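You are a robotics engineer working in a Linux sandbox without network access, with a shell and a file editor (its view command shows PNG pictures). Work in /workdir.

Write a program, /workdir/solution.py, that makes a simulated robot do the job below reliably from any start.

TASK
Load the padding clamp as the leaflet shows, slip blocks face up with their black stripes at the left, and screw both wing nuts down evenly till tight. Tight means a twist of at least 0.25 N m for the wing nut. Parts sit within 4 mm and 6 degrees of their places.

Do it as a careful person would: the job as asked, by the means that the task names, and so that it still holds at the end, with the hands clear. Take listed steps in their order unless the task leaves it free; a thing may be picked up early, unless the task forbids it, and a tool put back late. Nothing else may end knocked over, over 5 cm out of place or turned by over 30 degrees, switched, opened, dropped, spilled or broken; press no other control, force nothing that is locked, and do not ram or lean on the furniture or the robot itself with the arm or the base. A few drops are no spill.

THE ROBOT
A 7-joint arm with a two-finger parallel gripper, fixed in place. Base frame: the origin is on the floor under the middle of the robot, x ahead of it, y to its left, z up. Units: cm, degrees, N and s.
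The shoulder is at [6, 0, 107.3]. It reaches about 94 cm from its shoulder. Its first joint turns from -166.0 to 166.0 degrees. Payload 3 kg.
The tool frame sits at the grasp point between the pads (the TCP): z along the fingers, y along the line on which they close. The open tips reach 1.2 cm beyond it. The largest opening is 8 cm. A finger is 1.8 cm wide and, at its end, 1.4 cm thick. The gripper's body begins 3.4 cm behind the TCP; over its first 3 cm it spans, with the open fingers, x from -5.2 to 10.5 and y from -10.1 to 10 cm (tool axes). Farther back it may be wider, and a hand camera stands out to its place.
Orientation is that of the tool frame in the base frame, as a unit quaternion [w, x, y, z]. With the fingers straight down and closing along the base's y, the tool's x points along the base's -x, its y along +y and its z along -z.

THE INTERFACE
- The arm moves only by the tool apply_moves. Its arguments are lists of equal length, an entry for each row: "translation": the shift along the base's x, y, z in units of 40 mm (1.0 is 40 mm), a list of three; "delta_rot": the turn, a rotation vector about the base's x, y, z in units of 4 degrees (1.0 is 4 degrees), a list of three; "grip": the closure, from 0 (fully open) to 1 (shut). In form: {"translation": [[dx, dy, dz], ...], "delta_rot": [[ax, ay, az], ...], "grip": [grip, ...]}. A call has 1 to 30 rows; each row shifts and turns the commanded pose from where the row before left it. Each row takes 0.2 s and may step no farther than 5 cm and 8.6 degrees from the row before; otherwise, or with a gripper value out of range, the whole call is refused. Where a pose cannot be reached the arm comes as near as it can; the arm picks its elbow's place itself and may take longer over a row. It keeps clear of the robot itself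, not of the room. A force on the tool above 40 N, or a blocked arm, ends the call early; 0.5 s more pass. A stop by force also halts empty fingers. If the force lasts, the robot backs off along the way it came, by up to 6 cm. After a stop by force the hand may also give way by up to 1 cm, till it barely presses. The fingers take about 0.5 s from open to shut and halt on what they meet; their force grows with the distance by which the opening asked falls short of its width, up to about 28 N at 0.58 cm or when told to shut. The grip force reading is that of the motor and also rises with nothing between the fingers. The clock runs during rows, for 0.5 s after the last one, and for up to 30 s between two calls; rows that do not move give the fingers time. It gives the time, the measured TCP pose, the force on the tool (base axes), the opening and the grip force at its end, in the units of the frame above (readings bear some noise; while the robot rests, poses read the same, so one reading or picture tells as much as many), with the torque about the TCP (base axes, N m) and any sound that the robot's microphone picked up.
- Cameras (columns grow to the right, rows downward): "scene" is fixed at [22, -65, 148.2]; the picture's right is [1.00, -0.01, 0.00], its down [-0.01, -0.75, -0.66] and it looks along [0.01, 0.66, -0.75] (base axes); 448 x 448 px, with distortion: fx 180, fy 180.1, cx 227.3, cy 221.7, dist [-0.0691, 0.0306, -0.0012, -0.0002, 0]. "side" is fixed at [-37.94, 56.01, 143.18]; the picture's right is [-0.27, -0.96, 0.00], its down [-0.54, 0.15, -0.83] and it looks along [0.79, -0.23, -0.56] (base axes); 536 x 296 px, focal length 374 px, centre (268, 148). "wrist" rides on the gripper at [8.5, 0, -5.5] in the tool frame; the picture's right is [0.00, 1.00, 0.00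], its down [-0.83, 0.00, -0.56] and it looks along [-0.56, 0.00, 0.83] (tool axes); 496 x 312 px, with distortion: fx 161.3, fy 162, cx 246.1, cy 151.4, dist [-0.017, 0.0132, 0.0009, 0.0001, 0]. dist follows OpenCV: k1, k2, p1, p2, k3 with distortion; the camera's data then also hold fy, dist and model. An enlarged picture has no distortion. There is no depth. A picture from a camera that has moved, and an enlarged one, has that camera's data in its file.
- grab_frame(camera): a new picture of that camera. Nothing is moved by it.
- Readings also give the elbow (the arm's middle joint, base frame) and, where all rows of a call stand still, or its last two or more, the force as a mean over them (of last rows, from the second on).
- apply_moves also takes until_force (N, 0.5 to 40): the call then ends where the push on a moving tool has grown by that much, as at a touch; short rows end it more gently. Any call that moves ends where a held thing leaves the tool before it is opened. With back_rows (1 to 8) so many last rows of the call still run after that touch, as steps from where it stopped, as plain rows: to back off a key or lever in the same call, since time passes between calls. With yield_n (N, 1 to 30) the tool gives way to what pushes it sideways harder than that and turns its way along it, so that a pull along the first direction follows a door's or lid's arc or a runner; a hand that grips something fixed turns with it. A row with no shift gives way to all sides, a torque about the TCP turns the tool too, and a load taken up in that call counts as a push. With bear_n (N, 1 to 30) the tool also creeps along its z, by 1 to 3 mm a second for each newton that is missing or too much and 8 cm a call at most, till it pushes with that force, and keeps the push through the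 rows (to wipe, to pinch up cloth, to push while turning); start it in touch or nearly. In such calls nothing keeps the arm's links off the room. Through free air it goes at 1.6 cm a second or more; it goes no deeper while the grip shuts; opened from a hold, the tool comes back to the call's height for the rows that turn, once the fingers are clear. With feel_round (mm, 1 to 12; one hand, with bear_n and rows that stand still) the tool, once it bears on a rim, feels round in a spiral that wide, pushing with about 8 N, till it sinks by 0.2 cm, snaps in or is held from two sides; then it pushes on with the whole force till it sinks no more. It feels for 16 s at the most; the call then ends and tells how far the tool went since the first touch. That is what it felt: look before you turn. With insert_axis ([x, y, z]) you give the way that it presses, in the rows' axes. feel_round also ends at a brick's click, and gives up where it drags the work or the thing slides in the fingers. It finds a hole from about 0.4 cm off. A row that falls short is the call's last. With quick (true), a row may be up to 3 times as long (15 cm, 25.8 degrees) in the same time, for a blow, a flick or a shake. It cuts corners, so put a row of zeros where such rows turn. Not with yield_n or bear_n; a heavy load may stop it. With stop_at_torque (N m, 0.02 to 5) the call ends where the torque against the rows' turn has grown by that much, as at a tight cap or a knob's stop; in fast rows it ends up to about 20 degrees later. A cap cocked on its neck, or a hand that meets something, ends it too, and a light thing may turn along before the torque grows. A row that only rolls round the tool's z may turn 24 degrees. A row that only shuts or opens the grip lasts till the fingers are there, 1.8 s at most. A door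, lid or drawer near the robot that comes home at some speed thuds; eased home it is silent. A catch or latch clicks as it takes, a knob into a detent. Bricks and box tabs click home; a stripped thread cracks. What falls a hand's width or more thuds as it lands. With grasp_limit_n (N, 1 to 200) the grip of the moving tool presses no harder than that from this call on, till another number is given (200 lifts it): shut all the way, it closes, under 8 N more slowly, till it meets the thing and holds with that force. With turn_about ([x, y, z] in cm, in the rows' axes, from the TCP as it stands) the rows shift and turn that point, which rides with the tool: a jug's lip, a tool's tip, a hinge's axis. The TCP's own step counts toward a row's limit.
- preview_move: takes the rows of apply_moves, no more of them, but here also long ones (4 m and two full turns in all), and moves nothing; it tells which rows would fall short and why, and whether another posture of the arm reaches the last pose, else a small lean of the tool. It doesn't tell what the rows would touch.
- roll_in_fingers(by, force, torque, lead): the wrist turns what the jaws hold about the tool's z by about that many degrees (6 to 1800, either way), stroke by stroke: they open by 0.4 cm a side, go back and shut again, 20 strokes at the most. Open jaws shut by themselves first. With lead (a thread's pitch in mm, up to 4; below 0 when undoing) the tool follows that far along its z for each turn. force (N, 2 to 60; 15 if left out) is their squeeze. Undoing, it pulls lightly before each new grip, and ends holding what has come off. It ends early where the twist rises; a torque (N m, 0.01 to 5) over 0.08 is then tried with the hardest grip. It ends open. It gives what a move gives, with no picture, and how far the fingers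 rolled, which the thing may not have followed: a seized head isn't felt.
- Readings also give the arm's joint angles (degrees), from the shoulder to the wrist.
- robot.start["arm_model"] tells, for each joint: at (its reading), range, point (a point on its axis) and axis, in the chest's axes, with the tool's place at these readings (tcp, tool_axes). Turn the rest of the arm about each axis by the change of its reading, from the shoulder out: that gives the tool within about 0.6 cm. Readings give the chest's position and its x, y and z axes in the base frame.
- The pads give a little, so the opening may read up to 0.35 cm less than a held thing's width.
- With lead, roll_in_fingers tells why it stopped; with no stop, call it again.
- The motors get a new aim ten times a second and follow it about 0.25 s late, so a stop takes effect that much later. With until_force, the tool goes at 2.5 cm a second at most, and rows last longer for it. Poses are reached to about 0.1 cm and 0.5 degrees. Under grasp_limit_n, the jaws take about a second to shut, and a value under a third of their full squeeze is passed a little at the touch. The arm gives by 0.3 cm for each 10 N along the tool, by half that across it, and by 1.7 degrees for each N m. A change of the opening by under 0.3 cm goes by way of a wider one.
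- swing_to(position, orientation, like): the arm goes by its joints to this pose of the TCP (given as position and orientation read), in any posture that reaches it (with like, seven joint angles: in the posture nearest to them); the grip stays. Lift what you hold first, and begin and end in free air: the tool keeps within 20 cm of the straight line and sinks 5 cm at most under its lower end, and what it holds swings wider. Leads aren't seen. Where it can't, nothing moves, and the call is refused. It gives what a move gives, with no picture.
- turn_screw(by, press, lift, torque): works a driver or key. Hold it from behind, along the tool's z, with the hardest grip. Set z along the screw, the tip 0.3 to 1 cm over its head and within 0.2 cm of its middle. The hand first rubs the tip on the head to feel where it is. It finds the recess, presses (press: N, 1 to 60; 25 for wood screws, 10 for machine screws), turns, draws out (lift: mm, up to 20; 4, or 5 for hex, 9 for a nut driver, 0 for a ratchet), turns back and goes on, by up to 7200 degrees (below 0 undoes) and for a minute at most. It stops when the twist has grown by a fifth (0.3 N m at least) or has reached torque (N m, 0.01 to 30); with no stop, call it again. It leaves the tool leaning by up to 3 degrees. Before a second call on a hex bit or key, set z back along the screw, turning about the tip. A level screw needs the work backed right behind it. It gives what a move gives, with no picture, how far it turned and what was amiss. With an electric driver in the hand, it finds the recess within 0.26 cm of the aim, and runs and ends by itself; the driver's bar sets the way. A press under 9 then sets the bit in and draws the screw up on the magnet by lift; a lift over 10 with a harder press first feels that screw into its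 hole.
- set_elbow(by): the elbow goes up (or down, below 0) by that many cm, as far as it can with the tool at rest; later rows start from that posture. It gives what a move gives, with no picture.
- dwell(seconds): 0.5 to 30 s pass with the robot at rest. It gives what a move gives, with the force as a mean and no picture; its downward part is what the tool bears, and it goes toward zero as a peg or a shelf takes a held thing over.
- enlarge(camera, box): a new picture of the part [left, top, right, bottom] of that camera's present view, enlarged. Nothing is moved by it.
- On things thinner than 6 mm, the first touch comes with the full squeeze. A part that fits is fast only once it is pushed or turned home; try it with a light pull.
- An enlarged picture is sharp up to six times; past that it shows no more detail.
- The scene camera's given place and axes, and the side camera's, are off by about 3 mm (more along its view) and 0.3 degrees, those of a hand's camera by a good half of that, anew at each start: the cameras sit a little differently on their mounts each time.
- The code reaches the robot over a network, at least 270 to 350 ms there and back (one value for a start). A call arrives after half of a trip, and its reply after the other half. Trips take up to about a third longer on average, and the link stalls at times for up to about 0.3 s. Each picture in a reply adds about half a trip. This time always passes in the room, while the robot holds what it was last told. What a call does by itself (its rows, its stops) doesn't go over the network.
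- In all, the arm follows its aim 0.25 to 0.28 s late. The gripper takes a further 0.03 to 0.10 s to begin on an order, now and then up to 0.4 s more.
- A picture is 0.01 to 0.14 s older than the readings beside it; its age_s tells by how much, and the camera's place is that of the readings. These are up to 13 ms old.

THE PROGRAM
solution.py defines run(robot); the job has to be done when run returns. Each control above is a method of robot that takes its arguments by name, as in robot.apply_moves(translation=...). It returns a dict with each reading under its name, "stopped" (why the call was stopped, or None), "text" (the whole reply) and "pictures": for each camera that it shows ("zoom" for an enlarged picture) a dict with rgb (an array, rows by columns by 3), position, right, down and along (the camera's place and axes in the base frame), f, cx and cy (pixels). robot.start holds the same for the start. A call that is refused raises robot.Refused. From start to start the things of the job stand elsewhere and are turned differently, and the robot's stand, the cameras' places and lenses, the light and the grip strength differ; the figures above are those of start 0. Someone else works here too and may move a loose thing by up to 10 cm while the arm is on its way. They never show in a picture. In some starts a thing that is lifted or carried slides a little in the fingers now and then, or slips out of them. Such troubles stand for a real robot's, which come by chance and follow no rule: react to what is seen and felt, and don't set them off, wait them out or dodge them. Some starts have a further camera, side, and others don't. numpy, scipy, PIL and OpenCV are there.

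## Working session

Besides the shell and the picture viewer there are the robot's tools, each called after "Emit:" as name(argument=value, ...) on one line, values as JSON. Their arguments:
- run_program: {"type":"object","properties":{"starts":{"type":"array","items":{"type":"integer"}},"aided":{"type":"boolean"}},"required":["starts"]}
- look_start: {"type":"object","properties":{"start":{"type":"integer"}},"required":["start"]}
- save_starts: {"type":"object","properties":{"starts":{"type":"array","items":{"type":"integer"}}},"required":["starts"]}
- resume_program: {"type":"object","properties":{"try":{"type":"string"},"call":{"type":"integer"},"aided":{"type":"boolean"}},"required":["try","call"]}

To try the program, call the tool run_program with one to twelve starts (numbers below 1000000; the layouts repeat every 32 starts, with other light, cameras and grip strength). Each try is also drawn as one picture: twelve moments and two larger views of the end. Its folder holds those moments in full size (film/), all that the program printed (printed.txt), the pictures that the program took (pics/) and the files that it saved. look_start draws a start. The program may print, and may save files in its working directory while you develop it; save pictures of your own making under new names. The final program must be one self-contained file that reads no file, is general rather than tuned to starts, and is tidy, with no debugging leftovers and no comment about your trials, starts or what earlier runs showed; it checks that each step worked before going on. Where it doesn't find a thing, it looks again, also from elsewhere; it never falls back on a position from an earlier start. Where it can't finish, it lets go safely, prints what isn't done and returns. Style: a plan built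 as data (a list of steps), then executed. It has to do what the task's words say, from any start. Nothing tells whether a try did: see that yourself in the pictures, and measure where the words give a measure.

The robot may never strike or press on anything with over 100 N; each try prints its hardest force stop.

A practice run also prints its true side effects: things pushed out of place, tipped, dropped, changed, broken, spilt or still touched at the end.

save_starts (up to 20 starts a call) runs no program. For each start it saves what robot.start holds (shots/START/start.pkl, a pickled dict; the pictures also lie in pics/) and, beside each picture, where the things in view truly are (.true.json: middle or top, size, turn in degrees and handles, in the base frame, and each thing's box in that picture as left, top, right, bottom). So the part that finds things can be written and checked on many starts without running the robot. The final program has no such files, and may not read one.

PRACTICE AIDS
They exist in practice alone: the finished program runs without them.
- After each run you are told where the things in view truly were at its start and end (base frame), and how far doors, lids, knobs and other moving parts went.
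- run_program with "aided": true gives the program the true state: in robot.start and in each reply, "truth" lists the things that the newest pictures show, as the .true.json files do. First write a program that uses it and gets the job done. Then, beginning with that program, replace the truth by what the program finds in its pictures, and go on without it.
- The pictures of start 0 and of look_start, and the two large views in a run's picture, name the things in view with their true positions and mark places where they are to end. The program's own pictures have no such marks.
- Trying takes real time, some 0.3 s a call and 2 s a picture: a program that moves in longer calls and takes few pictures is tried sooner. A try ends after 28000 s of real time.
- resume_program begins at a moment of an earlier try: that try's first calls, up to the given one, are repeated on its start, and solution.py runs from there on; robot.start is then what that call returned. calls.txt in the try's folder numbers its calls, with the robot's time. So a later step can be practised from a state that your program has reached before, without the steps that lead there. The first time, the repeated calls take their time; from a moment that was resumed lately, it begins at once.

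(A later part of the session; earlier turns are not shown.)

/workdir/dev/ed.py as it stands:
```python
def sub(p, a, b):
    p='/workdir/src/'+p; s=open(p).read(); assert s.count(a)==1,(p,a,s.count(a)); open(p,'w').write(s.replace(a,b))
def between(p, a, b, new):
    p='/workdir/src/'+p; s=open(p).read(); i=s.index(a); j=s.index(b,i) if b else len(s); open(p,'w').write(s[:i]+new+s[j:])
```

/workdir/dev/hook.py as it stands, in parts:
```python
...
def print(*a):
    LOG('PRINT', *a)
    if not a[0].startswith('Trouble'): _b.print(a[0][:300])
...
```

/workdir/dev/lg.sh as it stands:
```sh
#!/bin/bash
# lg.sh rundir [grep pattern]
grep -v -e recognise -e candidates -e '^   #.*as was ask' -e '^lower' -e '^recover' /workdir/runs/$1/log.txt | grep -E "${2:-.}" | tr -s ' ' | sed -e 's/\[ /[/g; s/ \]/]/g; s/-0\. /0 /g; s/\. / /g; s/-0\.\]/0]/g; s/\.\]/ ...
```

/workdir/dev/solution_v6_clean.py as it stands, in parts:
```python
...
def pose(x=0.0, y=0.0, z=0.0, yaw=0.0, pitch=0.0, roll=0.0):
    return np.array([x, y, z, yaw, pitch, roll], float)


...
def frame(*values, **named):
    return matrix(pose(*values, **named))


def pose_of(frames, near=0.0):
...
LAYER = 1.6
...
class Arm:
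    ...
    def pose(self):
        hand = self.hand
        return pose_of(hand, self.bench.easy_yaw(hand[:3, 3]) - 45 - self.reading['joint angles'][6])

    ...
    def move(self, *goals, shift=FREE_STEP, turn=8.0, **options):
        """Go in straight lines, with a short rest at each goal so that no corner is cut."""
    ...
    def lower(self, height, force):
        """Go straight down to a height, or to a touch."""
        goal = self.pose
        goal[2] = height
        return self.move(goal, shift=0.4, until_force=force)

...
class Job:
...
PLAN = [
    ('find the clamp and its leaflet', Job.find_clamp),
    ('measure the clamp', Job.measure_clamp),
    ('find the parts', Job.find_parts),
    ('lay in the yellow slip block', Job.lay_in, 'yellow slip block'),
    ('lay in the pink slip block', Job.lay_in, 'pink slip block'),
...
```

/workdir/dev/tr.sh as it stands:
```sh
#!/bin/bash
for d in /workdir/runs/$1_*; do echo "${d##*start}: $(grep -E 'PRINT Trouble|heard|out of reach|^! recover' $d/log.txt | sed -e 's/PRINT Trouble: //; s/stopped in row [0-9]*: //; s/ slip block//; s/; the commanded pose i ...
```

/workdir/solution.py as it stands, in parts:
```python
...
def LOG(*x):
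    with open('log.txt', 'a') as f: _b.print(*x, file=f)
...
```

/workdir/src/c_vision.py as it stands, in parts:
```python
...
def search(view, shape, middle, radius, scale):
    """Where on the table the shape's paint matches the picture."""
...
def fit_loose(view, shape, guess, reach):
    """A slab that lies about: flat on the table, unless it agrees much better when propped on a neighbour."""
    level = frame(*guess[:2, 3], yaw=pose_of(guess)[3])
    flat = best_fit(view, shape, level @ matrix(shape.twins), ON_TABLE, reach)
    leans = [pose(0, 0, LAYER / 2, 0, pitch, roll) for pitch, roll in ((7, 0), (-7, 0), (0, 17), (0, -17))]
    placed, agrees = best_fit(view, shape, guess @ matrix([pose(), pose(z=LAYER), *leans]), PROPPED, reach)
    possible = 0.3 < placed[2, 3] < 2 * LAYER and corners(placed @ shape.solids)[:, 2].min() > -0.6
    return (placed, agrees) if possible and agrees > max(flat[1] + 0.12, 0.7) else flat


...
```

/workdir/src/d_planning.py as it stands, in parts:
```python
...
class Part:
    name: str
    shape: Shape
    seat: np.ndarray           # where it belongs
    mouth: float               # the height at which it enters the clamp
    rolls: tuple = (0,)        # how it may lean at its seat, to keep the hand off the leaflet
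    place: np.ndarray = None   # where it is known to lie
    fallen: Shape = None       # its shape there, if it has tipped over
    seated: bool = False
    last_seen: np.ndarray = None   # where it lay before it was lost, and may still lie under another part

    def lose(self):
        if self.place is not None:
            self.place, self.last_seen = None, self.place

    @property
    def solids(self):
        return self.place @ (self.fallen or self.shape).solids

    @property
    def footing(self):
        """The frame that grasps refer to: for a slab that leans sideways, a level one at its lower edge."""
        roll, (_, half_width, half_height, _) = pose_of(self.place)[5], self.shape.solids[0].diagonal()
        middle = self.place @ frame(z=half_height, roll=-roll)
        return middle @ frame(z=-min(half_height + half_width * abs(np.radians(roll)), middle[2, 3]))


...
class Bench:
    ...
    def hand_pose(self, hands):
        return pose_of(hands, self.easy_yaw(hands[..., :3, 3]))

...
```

```bash
cd /workdir && dev/tr.sh 078 | sed -e 's/ 1 dropped;//g; s/\[[^]]*\]//g; s/ slip block//g; s/ 1 DROP [a-z ]* ;/D/g; s/ now the measured one//g'; echo; for d in runs/07[3678]_*; do dev/lg.sh ${d#runs/} | grep -B1 'does not lie' | grep -v PRINT | grep -v '^--' | sed "s/^/${d#runs/} /"; done; echo; python - <<'E'
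import glob,re,collections,numpy as np
Q=collections.defaultdict(list);C=[];G=collections.defaultdict(list)
for f in glob.glob('/workdir/runs/07[3678]_*/log.txt'):
    L=open(f).read().split('\n')
    for i,l in enumerate(L):
        if l.startswith('insert #'):
            m=[re.search(r'v\d+ (\w+).* q (\S+) \[(.*?)\]',x) for x in L[i+1:i+3] if ' fit ' in x]
            if m: Q[m[0][1]].append([float(m[0][2]),*map(float,m[0][3].split())])
            n=0;j=i-1
            while not L[j].startswith('pick'): n+='check_clamp' in L[j]; j-=1
            if m: G[m[0][1]].append(n)
            if n>1: print(f.split('/')[3],m[0][1],n,[x[:30]+x[x.rindex('['):] for x in L[j:i] if x.startswith('   #')],re.sub(' +',' ',l)[:70])
np.set_printoptions(precision=2,suppress=True,linewidth=200)
for k,v in Q.items(): v=np.array(v); v[:,4]=(v[:,4]+90)%180-90; print(k,len(v),v.min(0),v.max(0),collections.Counter(G[k]))
E
```

```text
66: DDDDD
75: DDD 1 the held thing left the tool;D 1 the held thing left the tool;
78: DDD 2 the hand cannot get at the white;DD
85: DDDDD
86: DDDDD
91: DDDDD 1 the held thing left the tool;

073_start350 confirm/fit_slab v53 pressing board q 0.90 [0.4 -0.04 8.16 0.33 2.77 -0.07] d [0.4 -0.04 0.16 0.33 2.77 -0.07] err [0.57 0.01 0.16] 0.5 tilt 0
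073_start67 confirm/fit_slab v57 clamp bar q 0.68 [-1.26 0.01 9.89 0.2 -1.56 0.1] d [-1.26 0.01 0.29 0.2 -1.56 0.1] err [-1.37 -0.07 0.29] -0.1 tilt 0

077_start75 pressing 3 ['   #461 stopped in row 8: the [-0.9, 0.1, 0.5]', '   #470 stopped in row 8: the [0.6, 0.5, 1.0]', '   #479 stopped in row 8: the [0.8, 0.0, 1.8]'] insert #479 t1176 [ 2.75 0.05 9.93 180. 20.17 -0.37] w 5.38 j3 15.6 ([
073_start70273 white 2 ['   #104 stopped in row 15: the[3.5, -2.5, 0.0]', '   #113 stopped in row 16: the[0.4, -0.9, 1.5]'] insert #113 t243 [ 1.34 0.15 6.72 180.31 8.88 1.05] w 5.36 j3 13.2 ([0
073_start70273 pressing 2 ['   #183 stopped in row 5: the [0.8, -1.8, 1.5]'] insert #192 t400 [ -0.13 -0.1 10.36 180.12 12.24 0.14] w 5.35 j3 14.8 
077_start66 yellow 2 ['   #330 stopped in row 12: the[-1.0, 0.1, 0.1]'] insert #339 t966 [ 0.75 -0.11 3.53 178.33 15.82 -4.62] w 5.39 j3 3.2 (
yellow 24 [ 0.93 -0.15 -0.13  1.59 -0.34 -0.31 -0.12] [0.99 0.09 0.15 1.73 0.45 0.39 0.29] Counter({1: 23, 2: 1})
pink 23 [ 0.94 -0.12 -0.12  3.2  -0.22 -0.26 -0.08] [0.99 0.08 0.13 3.31 0.3  0.34 0.29] Counter({1: 23})
white 22 [ 0.97 -0.13 -0.09  4.79 -0.39 -0.33 -0.06] [0.99 0.15 0.15 4.92 0.23 0.19 0.39] Counter({1: 21, 2: 1})
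green 22 [ 0.98 -0.1  -0.07  6.38 -0.39 -0.26 -0.01] [0.99 0.12 0.12 6.49 0.26 0.27 0.42] Counter({1: 22})
pressing 22 [ 0.9  -0.19 -0.17  8.   -0.28 -1.19 -0.23] [0.99 0.4  0.14 8.16 0.33 2.77 0.37] Counter({1: 20, 3: 1, 2: 1})
clamp 21 [ 0.62 -1.26 -0.12  9.67 -0.29 -1.56 -1.71] [0.93 0.15 0.11 9.89 0.28 0.59 0.23] Counter({1: 21})
```

```bash
cd /workdir/dev && cat > e.py <<'E'
from ed import *
sub('c_vision.py','possible = 0.3 < placed[2, 3] < 2 * LAYER and','possible = placed[2, 3] > 0.3 and')
between('d_planning.py','    seat: np.ndarray  ','    def lose','''    seat: np.ndarray               # where it belongs
    mouth: float                   # the height at which it enters the clamp
    rolls: tuple = (0,)            # how it may lean at its seat, to keep the hand off the leaflet
    place: np.ndarray = None       # where it is known to lie
    fallen: Shape = None           # its shape there, if it has tipped over
    last_seen: np.ndarray = None   # where it may still lie, covered by another part
    seated: bool = False

''')
E
python e.py; cd .. && dev/build.sh; awk 'length>120' src/*.py; diff dev/solution_v6_clean.py solution.py | grep '^>' | cut -c3-; python -m pyflakes solution.py 2>&1 | head -3
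cat > dev/x10.py <<'E'

# leave slabs stuck on the clamp's mouth once, to practise the recovery
del PLAN[9:]
_insert = Job.insert; _DROPPED = set()
def _insert2(self):
    part, arm, bench = self.held, self.arm, self.bench
    _insert(self)
    if part.name in _DROPPED or part.name[:4] not in ('pink', 'gree', 'pres'): return
    _DROPPED.add(part.name)
    level = frame(z=part.mouth + 0.5, yaw=180 * round(pose_of(arm.hand @ inv(self.grasp.hand))[3] / 180))
    up = bench.hand_pose(level @ self.grasp.hand)
    arm.move(up, shift=0.5); arm.move(up + pose(0.45 if part.name[:4] != 'gree' else -0.45, -0.45)); arm.lower(up[2] - 0.6, 3)
    LOG('PRINT Trouble: DROP', part.name, 'on mouth')
Job.insert = _insert2
E
dev/build.sh spy hook x10
```

```text
    colour: tuple = STEEL_COLOUR
    paint = [(rectangle(7, 2.7, 0), colour), (stripe, (50, 50, 50)),
    return Shape(solids, np.concatenate(marks), LAYER, colour, paint, 360.0, [pose(), pose(-11.6, yaw=180)])
    paint = [(rectangle(x + 0.9, y + 0.9, 0), TABLE_COLOUR), (rectangle(x, y, 0), colour)]
    paint += [(hole, (45, 35, 30)) for hole in holes]
    return Shape(solids, np.concatenate(marks), height, colour, paint,
                 LAYER, paint=[(rectangle(15.5, 7, 0), TABLE_COLOUR), (rectangle(12, 4.5, 0), (53, 68, 87))],
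ON_TABLE, PROPPED = pose(2, 2, 0, 15), pose(2, 2, 0.8, 15, 6, 10)
IN_JAWS, IN_CLAMP = pose(1, 0.1, 0.5, 1, 8, 1), pose(1, 1, 0.5, 8, 3, 1)
    camera: np.ndarray     # the camera's frame: x right, y down, z ahead
    blinds: np.ndarray     # boxes that block the sight
    white: float = 255.0   # the value of an overexposed pixel
def fit_seated(view, shape, guess, reach):
    return best_fit(view, shape, guess @ matrix(shape.twins), IN_CLAMP, reach)


def fit_loose(view, shape, guess, reach):
    """A slab that lies about: flat on the table, unless it agrees much better when propped on a neighbour."""
    level = frame(*guess[:2, 3], yaw=pose_of(guess)[3])
    flat = best_fit(view, shape, level @ matrix(shape.twins), ON_TABLE, reach)
    leans = [pose(0, 0, LAYER / 2, 0, pitch, roll) for pitch, roll in ((7, 0), (-7, 0), (0, 17), (0, -17))]
    placed, agrees = best_fit(view, shape, guess @ matrix([pose(), pose(z=LAYER), *leans]), PROPPED, reach)
    possible = placed[2, 3] > 0.3 and corners(placed @ shape.solids)[:, 2].min() > -0.6
    return (placed, agrees) if possible and agrees > max(flat[1] + 0.12, 0.7) else flat


    return tones(colour)[1:] if colour.max() < 0.988 * view.white else None
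FRONT_LIMIT = -12.5   # the middle of a carried part stays behind this, well over the table
    """Grasps across a slab at offsets towards the camera. Shallow ones serve to lift it off a neighbour."""
    opening, pitches, grasps = width + JAW_PLAY, (-20, -10, 0, 6, 12, 16, 20, 24, 28, 32, 42), []
    for side, offset, pitch, shallow in product((-1, 1), offsets, pitches, (False, True)):
        hand = pinch(frame(-side * offset, 0, 1.3, 90 - side * 90, pitch), opening, 0.7 if shallow else 0.3)
        exact = -1.5 <= offset - ideal <= 3.5 and 0 <= pitch <= 32 and not shallow
        grasps.append(Grasp(hand, width, opening, abs(offset - ideal) / 5 + abs(pitch - 12) / 30 + 3 * shallow, exact))
    return grasps
    seat: np.ndarray               # where it belongs
    mouth: float                   # the height at which it enters the clamp
    rolls: tuple = (0,)            # how it may lean at its seat, to keep the hand off the leaflet
    place: np.ndarray = None       # where it is known to lie
    fallen: Shape = None           # its shape there, if it has tipped over
    last_seen: np.ndarray = None   # where it may still lie, covered by another part
    def lose(self):
        if self.place is not None:
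            self.place, self.last_seen = None, self.place

    @property
    def footing(self):
        """The frame that grasps refer to: for a slab that leans sideways, a level one at its lower edge."""
        roll, (_, half_width, half_height, _) = pose_of(self.place)[5], self.shape.solids[0].diagonal()
        middle = self.place @ frame(z=half_height, roll=-roll)
        return middle @ frame(z=-min(half_height + half_width * abs(np.radians(roll)), middle[2, 3]))

    def lost(self):
        return [part for part in self.parts.values() if part.place is None and part.last_seen is not None]

    @property
        for part in self.lost:
            part.last_seen = inv(clamp) @ part.last_seen
        unseen = [part.last_seen @ part.shape.solids for part in self.lost]
        return np.concatenate([self.solids(but), *unseen, self.table @ BACK_OF_TABLE])
    def leeway(self, poses, load):
        """How much further to the front a part may be carried, given its frame in the hand's."""
        return np.inf if load is None else np.min((inv(self.table) @ matrix(poses) @ load)[..., 1, 3]) - FRONT_LIMIT

    def route(self, start, goal, solids, load=None):
        """Poses that lead up, across and down, no higher than is needed, and keep a load over the table."""
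        out, home = (end + pose(2 * np.sign(end[0]), -np.clip(self.leeway(end, load), 0, 12)) for end in (start, goal))
        least_leeway = min(self.leeway([start, goal], load), 0) - 0.5
            if self.leeway(across, load) < least_leeway or not self.in_reach(across[min(3, len(across) - 1):]).all():
        roundabout = self.pick_costs(part, any_grasps, part.footing) + 2.5
        direct = self.pick_costs(part, grasps, part.footing) + costs
                    np.concatenate([gripper, blinds]), self.gain * 255)
        load = inv(self.grasp.hand) if self.held else None
            solids = np.concatenate([solids, load @ grown(self.held.shape.solids, margin)])
        return self.bench.route(self.arm.pose, goal, solids, load)
    def fit_slab(self, view, shape, guess, fitter, reach, in_doubt=True):
        placed, agrees = fitter(view, shape, guess, reach)
        expected = tones(shape.colour)[1:] + self.colour_cast
    def confirm(self, part, guess, fitter=fit_loose):
            part.place = self.fit_slab(view, part.shape, guess, fitter, 0.6, in_doubt=part.place is not None)
        fits = (self.fit_slab(view, shape, spot, fit_loose, 0.9) for spot in search(view, shape, station, 33, 2.5))
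            part.lose()
        error = offset(part.shape, part.place, part.seat) if self.confirm(part, part.seat, fit_seated) else np.inf
            above = bench.hand_pose(part.footing @ grasp.hand) + [pose(z=height) for height in (7, 9, 11, 13)]
            if part.fallen is fallen and np.isfinite(bench.pick_costs(part, [grasp], part.footing)[0]):
                return grasp, direct and abs(pose_of(part.place)[5]) < 5
        goal = self.bench.hand_pose(part.footing @ grasp.hand)
        hold = inv(part.footing) @ arm.hand if grasp.hold is None else grasp.hold
        part.place = part.last_seen = None
            part.lose()
python3.13: No module named pyflakes
```

Emit:
run_program(starts=[65,87], aided=true)

```text
start 65: the program ran to its end; ended at 811 s after 342 calls; force stops 0; side effects: none; picture: runs/079_start65/film.png
truly, at the start (base frame, cm): yellow slip block middle [28.4, 60.6, 76.8], turned -35.0 degrees; pink slip block middle [24.4, 50.7, 76.8], turned -33.0 degrees; white slip block middle [63.2, 14.3, 76.8], turned -65.0 degrees; green slip block middle [65.6, 25.4, 76.8], turned 138.0 degrees; plywood pressing board middle [80.3, 30.5, 76.8], turned -17.0 degrees; brown clamp bar middle [43.4, 30.9, 76.7], turned 145.0 degrees; wing nut middle [32.4, 68.1, 77.0], turned 46.0 degrees; wing nut middle [32.0, 75.9, 77.0], turned 60.0 degrees; padding clamp middle [47.5, 44.7, 81.9], turned -45.0 degrees; leaflet middle [59.4, 56.6, 89.3], turned -45.0 degrees
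truly, at the end (base frame, cm): yellow slip block middle [47.7, 44.7, 78.4], turned -45.0 degrees; pink slip block middle [47.6, 44.6, 80.0], turned -45.0 degrees; white slip block middle [47.5, 44.8, 81.6], turned -45.0 degrees; green slip block middle [46.8, 44.8, 85.8], turned -45.0 degrees; plywood pressing board middle [80.3, 30.5, 76.8], turned -17.0 degrees; brown clamp bar middle [43.4, 30.9, 76.7], turned 145.0 degrees; wing nut middle [32.4, 68.1, 77.0], turned 46.0 degrees; wing nut middle [32.0, 75.9, 77.0], turned 60.0 degrees; padding clamp middle [47.5, 44.7, 81.9], turned -45.0 degrees; leaflet middle [59.4, 56.6, 89.3], turned -45.0 degrees; red wrapped booklet pack middle [70.3, 70.8, 98.1], turned 135.0 degrees; red wrapped booklet pack middle [70.4, 71.0, 94.7], turned 135.0 degrees
Not done: lay in the green slip block; lay on the pressing board; put the clamp bar over the studs

start 87: the program ran to its end; ended at 538 s after 227 calls; force stops 0; side effects: none; picture: runs/079_start87/film.png
truly, at the start (base frame, cm): yellow slip block middle [23.0, 59.8, 76.8], turned -42.0 degrees; pink slip block middle [12.8, 58.1, 76.8], turned 130.0 degrees; white slip block middle [49.1, 22.6, 76.8], turned 149.0 degrees; green slip block middle [58.7, 27.9, 76.8], turned -51.0 degrees; plywood pressing board middle [72.2, 30.8, 76.8], turned 126.0 degrees; brown clamp bar middle [28.2, 44.7, 76.7], turned 133.0 degrees; wing nut middle [23.2, 74.1, 77.0], turned 67.0 degrees; wing nut middle [13.7, 77.4, 77.0], turned -36.0 degrees
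truly, at the end (base frame, cm): yellow slip block middle [40.4, 44.8, 78.4], turned -45.0 degrees; pink slip block middle [40.5, 44.0, 85.8], turned -45.0 degrees; white slip block middle [49.1, 22.6, 76.8], turned 149.0 degrees; green slip block middle [58.7, 27.9, 76.8], turned -51.0 degrees; plywood pressing board middle [72.2, 30.8, 76.8], turned 126.0 degrees; brown clamp bar middle [28.2, 44.7, 76.7], turned 133.0 degrees; wing nut middle [23.2, 74.1, 77.0], turned 67.0 degrees; wing nut middle [13.7, 77.4, 77.0], turned -36.0 degrees; leaflet middle [49.2, 59.0, 89.3], turned -44.0 degrees; padding clamp middle [40.4, 44.7, 81.9], turned -45.0 degrees; red wrapped booklet pack middle [63.3, 70.8, 98.1], turned 135.0 degrees; red wrapped booklet pack middle [63.3, 71.0, 94.7], turned 135.0 degrees
Not done: lay in the pink slip block; lay in the white slip block; lay in the green slip block; lay on the pressing board; put the clamp bar over the studs
```

```bash
cd /workdir && ls dev src && wc -l src/* && cat dev/build.sh && dev/tr.sh 079
```

```text
dev:
build.sh
cal.pkl
chk.py
collect.py
common.py
data.py
e.py
ed.py
expo.py
gauge.pkl
gerr.py
hand.py
hook.py
hues.pkl
lay.pkl
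lay.py
lay2.pkl
lg.sh
lib0.py
lib1.py
m1.png
m2.png
m3.png
meas.py
mont.py
mv.py
nutres.pkl
nutres2.pkl
nutres3.pkl
nuts.pkl
obs.pkl
par.py
pp.sh
raw.sh
res.py
sheet.py
sheet_a.png
sheet_b.png
sheet_c.png
short.py
slip.py
snag.py
solution_v2_clean.py
solution_v3_clean.py
solution_v4_clean.py
solution_v5_clean.py
solution_v6_clean.py
spy.py
src_v1
src_v2
src_v3
src_v4
src_v5
src_v6
state.py
t1.py
t10.py
t11.py
t12.py
t13.py
t14.py
t15.py
t16.py
t17.py
t18.py
t19.py
t2.py
t20.py
t21.py
t22.py
t23.py
t24.py
t25.py
t26.py
t27.py
t28.py
t29.py
t3.py
t30.py
t31.py
t32.py
t33.py
t34.py
t35.py
t36.py
t37.py
t38.py
t39.py
t4.py
t40.py
t41.py
t42.py
t43.py
t44.py
t45.py
t46.py
t47.py
t48.py
t49.py
t5.py
t50.py
t51.py
t52.py
t53.py
t54.py
t55.py
t56.py
t57.py
t58.py
t59.py
t6.py
t7.py
t8.py
t9.py
tab.py
tab.txt
tr.sh
tri.py
v1.py
v2.py
v3.py
vw.py
x1.py
x10.py
x2.py
x3.py
x4.py
x5.py
x6.py
x7.py
x8.py
x9.py

src:
a_geometry.py
b_things.py
c_vision.py
d_planning.py
e_arm.py
f_job.py
  113 src/a_geometry.py
  123 src/b_things.py
  273 src/c_vision.py
  334 src/d_planning.py
  108 src/e_arm.py
  462 src/f_job.py
 1413 total
#!/bin/bash
cd /workdir; cat src/*.py > solution.py; for f in "$@"; do cat dev/$f.py >> solution.py; done; python -c "import ast;ast.parse(open('/workdir/solution.py').read())"
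65:  1 DROP pink on mouth; 1 the pink does not lie in its place; 1 DROP green on mouth; 1 the green does not lie in its place; 7 the hand cannot get at the green;
87:  1 DROP pink on mouth; 1 the pink does not lie in its place; 7 the hand cannot get at the pink;
```

```bash
cd /workdir && cat src/f_job.py
```

```text
# ---------------------------------------------------------------- the job

HOME = (0, 2, 0)
STATIONS = [(-31, 2, 0), (31, 2, 0), HOME, (-38, 14, 0), (-16, -4, 0), (16, -4, 0), (38, 14, 0)]
THREAD_PITCH = 0.125
FREE_RUN = 360 * ((STUD_TOP - BAR_TOP) / THREAD_PITCH - 1.5)   # the turn in which a nut is clear of the bar
FORK, FORK_OPEN = 1.9, 5.6    # the opening that drives the wings, and the one that passes them
FORK_HEIGHT = 12.5
FORK_LAG = 40.0               # by how much the wings trail the hand that drives them
SNUG = 0.14                   # the twist, in N m, of a nut that bears on the bar
TIGHT, MOST_TWIST = 0.45, 1.15   # the twist asked for on top of a nut's drag, and the most in all


@dataclass
class Screw:
    """A wing nut on its stud."""
    nut: Part
    wings: float          # their yaw
    turned: float         # since the nut met the stud
    drag: float = 0.0     # the twist under which it last ran
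    tight: bool = False


class Job:
    def __init__(self, robot):
        self.bench = Bench()
        self.arm = Arm(robot, self.bench)
        self.parts = self.bench.parts
        self.colour_cast = None
        self.held = self.grasp = None
        self.screws = {}

    def route(self, goal, margin=0.0):
        solids = hand_boxes(max(self.arm.width, self.arm.opening))
        load = inv(self.grasp.hand) if self.held else None
        if self.held:
            solids = np.concatenate([solids, load @ grown(self.held.shape.solids, margin)])
        return self.bench.route(self.arm.pose, goal, solids, load)

    def go(self, goal):
        self.arm.move(*self.route(goal), shift=LADEN_STEP if self.held else FREE_STEP)

    def mind_elbow(self, limit):
        if abs(self.arm.reading['joint angles'][2]) > limit:
            self.withdraw()
            self.arm.ease_elbow()

    def look_at(self, shape, placed):
        there = [part for part in self.parts.values()
                 if part.place is not None and norm((part.place - placed)[:3, 3]) < 1]
        return self.arm.look(corners(placed @ grown(shape.solids, 1.5)), self.bench.solids(there))

    def look_over(self, station):
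        """A picture of the table round the station, without the parts that are known to lie there."""
        bench = self.bench
        poses = np.array([viewpoint(station, 46, 90, pitch) for pitch in (0, -8, 8, -16, -24)])
        self.go(poses[bench.in_reach(poses, 3).argmax()])
        self.arm.ease_elbow()
        blinds = np.concatenate([bench.solids(), *(grown(part.solids, 0.5) for part in bench.loose)])
        return self.arm.look(corners(frame(*station) @ boxes((24, 23, 0))), blinds)

    # finding things

    def find_clamp(self):
        arm, bench = self.arm, self.bench
        for azimuth in (35, 0, 70, 50, 15, -35, 100, -70):
            bench.origin = frame(z=TABLE_HEIGHT)
            station = pose(*moved(frame(SHOULDER[0], yaw=azimuth), [42, 0, 42]), azimuth)
            arm.move(pose(*arm.pose[:2], 42, *arm.pose[3:]), station)
            ground = matrix(station) @ frame(12, 0, -42)
            with suppress(Trouble):
                view = arm.look(corners(ground @ boxes((30, 44, 0))), NOTHING)
                return self.face_clamp(self.spot_clamp(view, ground[:3, 3], 50))
        raise Trouble('the clamp and its leaflet are not in sight')

    def spot_clamp(self, view, middle, radius):
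        guesses = [spot @ twin for spot in search(view, CLAMP, middle, radius, 1.5) for twin in matrix(CLAMP.twins)]
        placed, agrees = best_fit(view, CLAMP, guesses, ON_TABLE, 1.5)
        if agrees < 0.6:
            raise Trouble('the clamp is not in sight')
        return placed @ frame(yaw=180 * (inv(self.bench.origin @ placed)[1, 3] > 0))

    def face_clamp(self, placed):
        """Take the clamp's frame for the bench's, make sure of it from the front, and gauge the light."""
        arm, bench = self.arm, self.bench
        bench.origin = bench.origin @ placed
        station = bench.hand_pose(matrix(viewpoint(HOME, 46)))
        if not bench.in_reach(station[None])[0]:
            raise Trouble('the clamp is out of reach')
        arm.move(station)
        view = arm.look(corners(boxes((26, (-16, 26), 0))), NOTHING)
        clamp, clamp_agrees = best_fit(view, CLAMP, matrix(CLAMP.twins), ON_TABLE, 0.9)
        view.blinds = np.concatenate([view.blinds, clamp @ CLAMP.solids])
        guesses = [clamp @ frame(x) for x in np.arange(-9, 10, 1.5)]
        card, card_agrees = best_fit(view, LEAFLET, guesses, pose(2, 1, 0, 3), 1.2)
        steel = hue(view, clamp @ CLAMP.solids[0])
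        if min(clamp_agrees, card_agrees) < 0.6 or steel is None:
            raise Trouble('that is not the clamp with its leaflet')
        self.colour_cast = steel - tones(STEEL_COLOUR)[1:]
        arm.gain *= max(1.0, 200 / np.percentile(view.rgb, 85))
        bench.origin, bench.leaflet = bench.origin @ clamp, inv(clamp) @ card

    def measure_clamp(self, guess=frame()):
        arm, bench, views = self.arm, self.bench, []
        for sight in ((26, 90, -15), (25, 0, 20), (24, 90, 15, 15), (25, 180, 20), (24, 250, 10, 15)):
            self.go(viewpoint(moved(guess, (0, 0, 3)), *sight))
            views.append(arm.look(corners(guess @ grown(CLAMP.solids, 1)), NOTHING))
        placed, mount, agrees = calibrate(views, bench.clamp, guess)
        if agrees < 0.6:
            raise Trouble('the views of the clamp do not agree')
        bench.follow(placed)
        arm.mount = arm.mount @ mount

    def check_clamp(self):
        """See, past the part in the hand, that the clamp still stands where it was measured."""
        arm, bench = self.arm, self.bench
        blinds = [arm.hand @ inv(self.grasp.hand) @ self.held.shape.solids, *(part.solids for part in bench.loose)]
        view = arm.look(corners(grown(CLAMP.solids, 1)), np.concatenate(blinds))
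        placed, agrees = best_fit(view, bench.clamp, [np.eye(4)], pose(0.3, 0.3, 0, 1), 0.6)
        if agrees < 0.55 or offset(CLAMP, placed, np.eye(4)) > 0.6:
            raise Trouble('the clamp has moved')

    def follow_clamp(self):
        """Look for the clamp where it was, then further round, and measure it anew if it has moved."""
        self.withdraw()
        view = self.arm.look(corners(boxes((26, 18, 0))), self.bench.leaflet @ UNDER_LEAFLET)
        for ticks, least in (((0, -0.4, 0.4), 0.62), (range(-10, 11), 0.68)):
            guesses = [frame(x, y) for x, y in product(ticks, repeat=2)]
            placed, agrees = best_fit(view, self.bench.clamp, guesses, ON_TABLE, 0.5)
            if agrees > least:
                if offset(CLAMP, placed, np.eye(4)) > 0.45:
                    self.measure_clamp(placed)
                return
        raise Trouble('the clamp is not in sight')

    def fit_slab(self, view, shape, guess, fitter, reach, in_doubt=True):
        """The frame of the slab near the guess, if one of its shape and colour is there."""
        placed, agrees = fitter(view, shape, guess, reach)
        expected = tones(shape.colour)[1:] + self.colour_cast
        return placed if agrees >= 0.55 and has_hue(view, placed @ shape.solids[0], expected, in_doubt) else None

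    def confirm(self, part, guess, fitter=fit_loose):
        """Look closely where a part should be, and note how it lies. Tells whether it is there."""
        view = self.look_at(part.shape, guess)
        if part.shape is NUT:
            part.place, part.fallen = fit_nut(view, guess)
        else:
            part.place = self.fit_slab(view, part.shape, guess, fitter, 0.6, in_doubt=part.place is not None)
        if part.place is not None and dot(part.place[:3, 0], guess[:3, 0]) < 0:
            part.place = part.place @ frame(yaw=(part.fallen or part.shape).period)
        return part.place is not None

    def candidates(self, view, shape, station):
        if shape is NUT:
            return specks(view, station, 26)
        fits = (self.fit_slab(view, shape, spot, fit_loose, 0.9) for spot in search(view, shape, station, 33, 2.5))
        return (placed for placed in fits if placed is not None)

    def recognise(self, view, part, station):
        for guess in self.candidates(view, part.shape, station):
            with suppress(Trouble):
                if self.confirm(part, guess):
                    view.blinds = np.concatenate([view.blinds, grown(part.solids, 0.5)])
                    return True
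        return False

    def find_parts(self, needed=None):
        """Look for all that is not yet in the clamp."""
        missing = [part for part in self.parts.values() if not part.seated]
        for part in missing:
            part.lose()
        for station in STATIONS:
            with suppress(Trouble):
                view = self.look_over(station)
                missing = [part for part in missing if not self.recognise(view, part, station)]
            if not missing:
                return
        if needed is None or needed in missing:
            raise Trouble(f'the {(needed or missing[0]).name} is not in sight')

    def check_seat(self, part):
        """See whether the part lies where it belongs."""
        error = offset(part.shape, part.place, part.seat) if self.confirm(part, part.seat, fit_seated) else np.inf
        part.seated = error < 0.6
        if error > 3:
            part.place = None

    # handling parts

    def hover(self, part):
        """Go over the part, see exactly how it lies, and settle on a grasp."""
        bench = self.bench
        for _ in range(3):
            (grasp, direct), fallen = bench.choose_grasp(part), part.fallen
            above = bench.hand_pose(part.footing @ grasp.hand) + [pose(z=height) for height in (7, 9, 11, 13)]
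            self.go(above[np.argmax(clearance(matrix(above), hand_boxes(8), bench.obstacles()) > 0.3)])
            if not self.confirm(part, part.place):
                raise Trouble(f'the {part.name} is no longer where it was')
            if part.fallen is fallen and np.isfinite(bench.pick_costs(part, [grasp], part.footing)[0]):
                return grasp, direct and abs(pose_of(part.place)[5]) < 5
        raise Trouble(f'the hand cannot get at the {part.name}')

    def pick(self, part):
        """Take the part from where it lies. Tells whether the grasp serves for seating it."""
        arm, (grasp, direct) = self.arm, self.hover(part)
        goal = self.bench.hand_pose(part.footing @ grasp.hand)
        arm.jaws(grasp.opening)
        arm.move(goal + pose(z=4))
        if not arm.move(goal + pose(z=0.5), shift=0.5, until_force=4):
            arm.move(goal, shift=0.25, until_force=4)
        if arm.pose[2] > goal[2] + 0.3:
            raise Trouble(f'the fingers met something above the {part.name}')
        hold = inv(part.footing) @ arm.hand if grasp.hold is None else grasp.hold
        arm.jaws(0)
        if arm.width < 0.15 or (abs(arm.width - grasp.width) > 0.4 and (direct or part.shape is not NUT)):
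            raise Trouble(f'the fingers missed the {part.name}')
        self.held, self.grasp = part, replace(grasp, hand=hold, opening=max(grasp.width, arm.width) + JAW_PLAY)
        part.place = part.last_seen = None
        return direct

    def let_go(self):
        arm = self.arm
        if self.held:
            self.held.place = arm.hand @ inv(self.grasp.hand)
        arm.jaws(self.grasp.opening if self.held else arm.width + JAW_PLAY)
        self.held = None
        if arm.pose[2] < 20:
            arm.move(arm.pose + pose(z=max(6, 14 - arm.pose[2]) if norm(arm.pose[:2]) < 19 else 6))
        arm.jaws(8)

    def put_down(self, margin=0.0):
        """Carry the held part to a free spot, with a margin round it if its hold is in doubt."""
        part, bench, height = self.held, self.bench, 0.6 + margin
        choices = []
        for spot in islice(bench.free_spots(part, self.grasp, self.arm.hand @ inv(self.grasp.hand)), 15):
            with suppress(Trouble):
                choices.append((spot, self.route(bench.hand_pose(spot @ self.grasp.hand) + pose(z=height), margin)))
        if not choices:
            raise Trouble(f'there is no room to put the {part.name} down')
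        spot, route = min(choices, key=lambda choice: round(np.max(choice[1], axis=0)[2]))
        self.arm.move(*route, shift=LADEN_STEP)
        self.arm.lower(route[-1][2] - height + 0.05, 3)
        self.let_go()
        part.place = spot

    def tip_back(self):
        """Swing the hand on the spot, just clear of the table, so that the fallen nut in it tips towards its foot."""
        arm, nut, start = self.arm, self.held, self.arm.pose
        height, pitch = pose_of(self.grasp.hand)[[2, 4]]
        nut.fallen = None
        arm.move(start + pose(z=0.8), pose(*start[:2], start[2] + 0.9, start[3], pitch))
        arm.lower(height, 3)
        self.let_go()
        nut.place = frame(*start[:2], yaw=start[3] + 90)

    def fetch(self, part):
        """Take the part so that it can be seated, by way of a free spot where need be."""
        self.mind_elbow(20)
        for _ in range(6):
            if not self.pick(part):
                self.put_down()
            elif part.fallen:
                self.tip_back()
            else:
                return
        raise Trouble(f'no good hold on the {part.name}')

    def gauge_hold(self):
        """See how the part sits in the fingers: much as it was taken, or slid."""
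        part, hand, hold = self.held, self.arm.hand, inv(self.grasp.hand)
        view = self.look_at(part.shape, hand @ hold)
        slides = np.array([pose(x, pitch=pitch) for x, pitch in product((0, -0.8, 0.8), (0, -10, 10))])
        near, far = (best_fit(view, part.shape, hand @ matrix(share * slides) @ hold, IN_JAWS, share / 2)
                     for share in (0.3, 1))
        placed, agrees = far if far[1] > near[1] + 0.04 else near
        if agrees < 0.5:
            raise Trouble(f'the {part.name} does not sit in the fingers as it should')
        self.grasp.hand = inv(placed) @ hand

    def insert(self):
        """Let the held slab down into the clamp. It is gauged askew, lest the clamp's edges pass for its own."""
        arm, bench, part = self.arm, self.bench, self.held
        clear = pose(z=STUD_TOP + 3 - part.mouth)
        for force, skew in ((6, 20), (6, 32), (10, 14), (10, 26)):
            nearest = wrap(0, pose_of(arm.hand @ inv(self.grasp.hand))[3], part.shape.period)
            (landing,), _ = bench.landings(part, [self.grasp], [nearest, nearest + part.shape.period])
            mouth = frame(z=part.mouth, yaw=pose_of(landing)[3])
            above = bench.hand_pose(mouth @ self.grasp.hand) + clear
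            self.go(above + pose(yaw=np.copysign(skew, bench.easy_yaw(above[:3]) - above[3])))
            self.gauge_hold()
            self.check_clamp()
            (landing,), (cost,) = bench.landings(part, [self.grasp], [pose_of(mouth)[3]])
            if np.isinf(cost):
                raise Trouble(f'the {part.name} has slid too far in the fingers')
            entry, end = (bench.hand_pose(placed @ self.grasp.hand) for placed in (mouth, landing))
            arm.move(entry + clear, turn=4)
            arm.settle(entry + pose(z=0.5))
            arm.move(entry - pose(z=0.8), end - pose(z=0.1), shift=0.4, turn=1, until_force=force)
            if arm.pose[2] < end[2] + 0.3:
                return
            arm.move(entry + pose(z=0.5), entry + clear, shift=1)
        raise Trouble(f'the {part.name} does not go in')

    def lay_in(self, name):
        part = self.parts[name]
        if part.place is None:
            self.go(viewpoint(part.seat[:3, 3], 24, 90, 15, 15))
            self.check_seat(part)
            if part.seated:
                return
        if part.place is None:
            self.find_parts(part)
        self.fetch(part)
        self.insert()
        self.let_go()
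        self.check_seat(part)
        if not part.seated:
            raise Trouble(f'the {name} does not lie in its place')

    # the wing nuts

    def start_nut(self, name):
        arm, nut = self.arm, self.parts[name]
        if nut.place is None:
            self.find_parts(nut)
        for other in self.bench.loose:
            if other.shape is NUT and other.place[1, 3] < nut.place[1, 3]:
                nut.place, nut.fallen, other.place, other.fallen = other.place, other.fallen, nut.place, nut.fallen
        self.fetch(nut)
        hold = pose_of(self.grasp.hand)
        start = pose(*nut.seat[:3, 3], self.bench.easy_yaw(nut.seat[:3, 3]) + 135) + pose(z=hold[2])
        self.go(start + pose(z=2))
        self.check_clamp()
        arm.settle(start + pose(z=1))
        if not arm.lower(start[2] - 0.6, 4):
            raise Trouble(f'the {name} did not meet its stud')
        arm.move(arm.pose - pose(yaw=270), turn=10, bear_n=4, stop_at_torque=0.25)
        end = arm.pose
        if not arm.move(end + pose(z=0.8), shift=0.1, until_force=4):
            raise Trouble(f'the {name} did not take the thread')
        self.screws[name] = Screw(nut, end[3] - hold[3], start[3] - end[3])
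        nut.seated, nut.place, self.held = True, nut.seat, None
        arm.jaws(FORK_OPEN)

    def fork(self, screw):
        """Set the fingers on either side of the hub, where a turn of the hand drives the wings."""
        arm, stud = self.arm, screw.nut.seat[:3, 3]
        arm.opening = FORK_OPEN
        if norm(arm.pose[:3] - [*stud[:2], FORK_HEIGHT]) > 1:
            self.mind_elbow(60)
            above = self.bench.unwound(pose(*stud[:2], FORK_HEIGHT + 4, arm.pose[3]))
            self.go(above)
            if arm.move(above - pose(z=3.7), shift=0.5, until_force=5):
                raise Trouble(f'the fingers met something beside the {screw.nut.name}')
        for skew in (15, 105):
            start = pose(*stud[:2], FORK_HEIGHT, wrap(screw.wings - skew, self.bench.easy_yaw(stud) + 50, 180))
            arm.spin(start[3], 20)
            arm.move(start + pose(z=0.15 * (abs(arm.pose[2] - FORK_HEIGHT) < 0.1)))
            arm.jaws(FORK)
            if arm.width < FORK + 0.5:
                return start
            arm.jaws(FORK_OPEN)
        raise Trouble(f'the fingers do not close round the {screw.nut.name}')

    def stroke(self, screw):
        """Turn a nut on: by half a turn while it is clear of the bar, then by a slow quarter turn."""
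        arm, start = self.arm, self.fork(screw)
        angle, pace = (205, 12) if screw.turned < FREE_RUN else (115, 2)
        goal = max(start[3] - angle, self.bench.easy_yaw(start[:3]) - 145)
        stopped = True
        while stopped and not screw.tight and arm.pose[3] > goal + 5:
            stopped = arm.spin(goal, pace, stop_at_torque=0.2)
            screw.tight = stopped and self.pull_up(screw)
            if not screw.tight:
                screw.drag = arm.reading['ft_torque'][2]
                goal, pace = max(goal, arm.pose[3] - 60), 2
        screw.wings = arm.pose[3] + FORK_LAG
        screw.turned += start[3] + 15 - screw.wings
        arm.jaws(FORK_OPEN)
        if screw.tight and screw.turned < FREE_RUN:
            screw.tight = False
            raise Trouble(f'the {screw.nut.name} jams before it is down')

    def pull_up(self, screw):
        """Go on by small steps. Tells whether the twist soars, as it does on a tight nut."""
        for _ in range(6):
            self.arm.spin(self.arm.pose[3] - 2, 2.5)
            if self.arm.reading['ft_torque'][2] > min(screw.drag + TIGHT, MOST_TWIST):
                return True
        return False

    def screw_down(self):
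        """Always turn the nut that is behind, till both are tight."""
        while loose := [screw for screw in self.screws.values() if not screw.tight]:
            screw = min(loose, key=lambda screw: (max(screw.drag, SNUG),
                                                  screw.turned - 30 * np.sign(screw.nut.seat[0, 3] * self.arm.pose[0])))
            if screw.turned > 2 * FREE_RUN:
                raise Trouble(f'the {screw.nut.name} does not get tight')
            self.stroke(screw)

    def retighten(self):
        for screw in self.screws.values():
            screw.tight = False
        self.screw_down()

    # after trouble, and at the end

    def recover(self):
        """Free the hand, forget where loose parts lay, and make sure of the clamp."""
        self.arm.jaws(self.arm.opening)
        if self.held and self.arm.width > 0.15:
            with suppress(Trouble):
                self.put_down(margin=2)
        self.let_go()
        for part in self.bench.loose:
            part.lose()
        self.follow_clamp()

    def withdraw(self):
        self.go(viewpoint(HOME, 46))


PLAN = [
    ('find the clamp and its leaflet', Job.find_clamp),
    ('measure the clamp', Job.measure_clamp),
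    ('find the parts', Job.find_parts),
    ('lay in the yellow slip block', Job.lay_in, 'yellow slip block'),
    ('lay in the pink slip block', Job.lay_in, 'pink slip block'),
    ('lay in the white slip block', Job.lay_in, 'white slip block'),
    ('lay in the green slip block', Job.lay_in, 'green slip block'),
    ('lay on the pressing board', Job.lay_in, 'pressing board'),
    ('put the clamp bar over the studs', Job.lay_in, 'clamp bar'),
    ('start the right wing nut', Job.start_nut, 'right wing nut'),
    ('start the left wing nut', Job.start_nut, 'left wing nut'),
    ('screw both wing nuts down evenly till tight', Job.screw_down),
    ('try both wing nuts once more', Job.retighten),
    ('take the hand away', Job.withdraw),
]
ATTEMPTS = 8


def attempt(job, action, *arguments):
    for _ in range(ATTEMPTS):
        try:
            action(job, *arguments)
            return True
        except (Trouble, job.arm.robot.Refused) as trouble:
            print(f'Trouble: {trouble}')
            with suppress(Trouble, job.arm.robot.Refused):
                job.recover()
    return False


def run(robot):
    job = Job(robot)
    for index, (_, *step) in enumerate(PLAN):
        if not attempt(job, *step):
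            print('Not done: ' + '; '.join(title for title, *_ in PLAN[index:]))
            return
    print('The clamp is loaded and both wing nuts are tight.')
```

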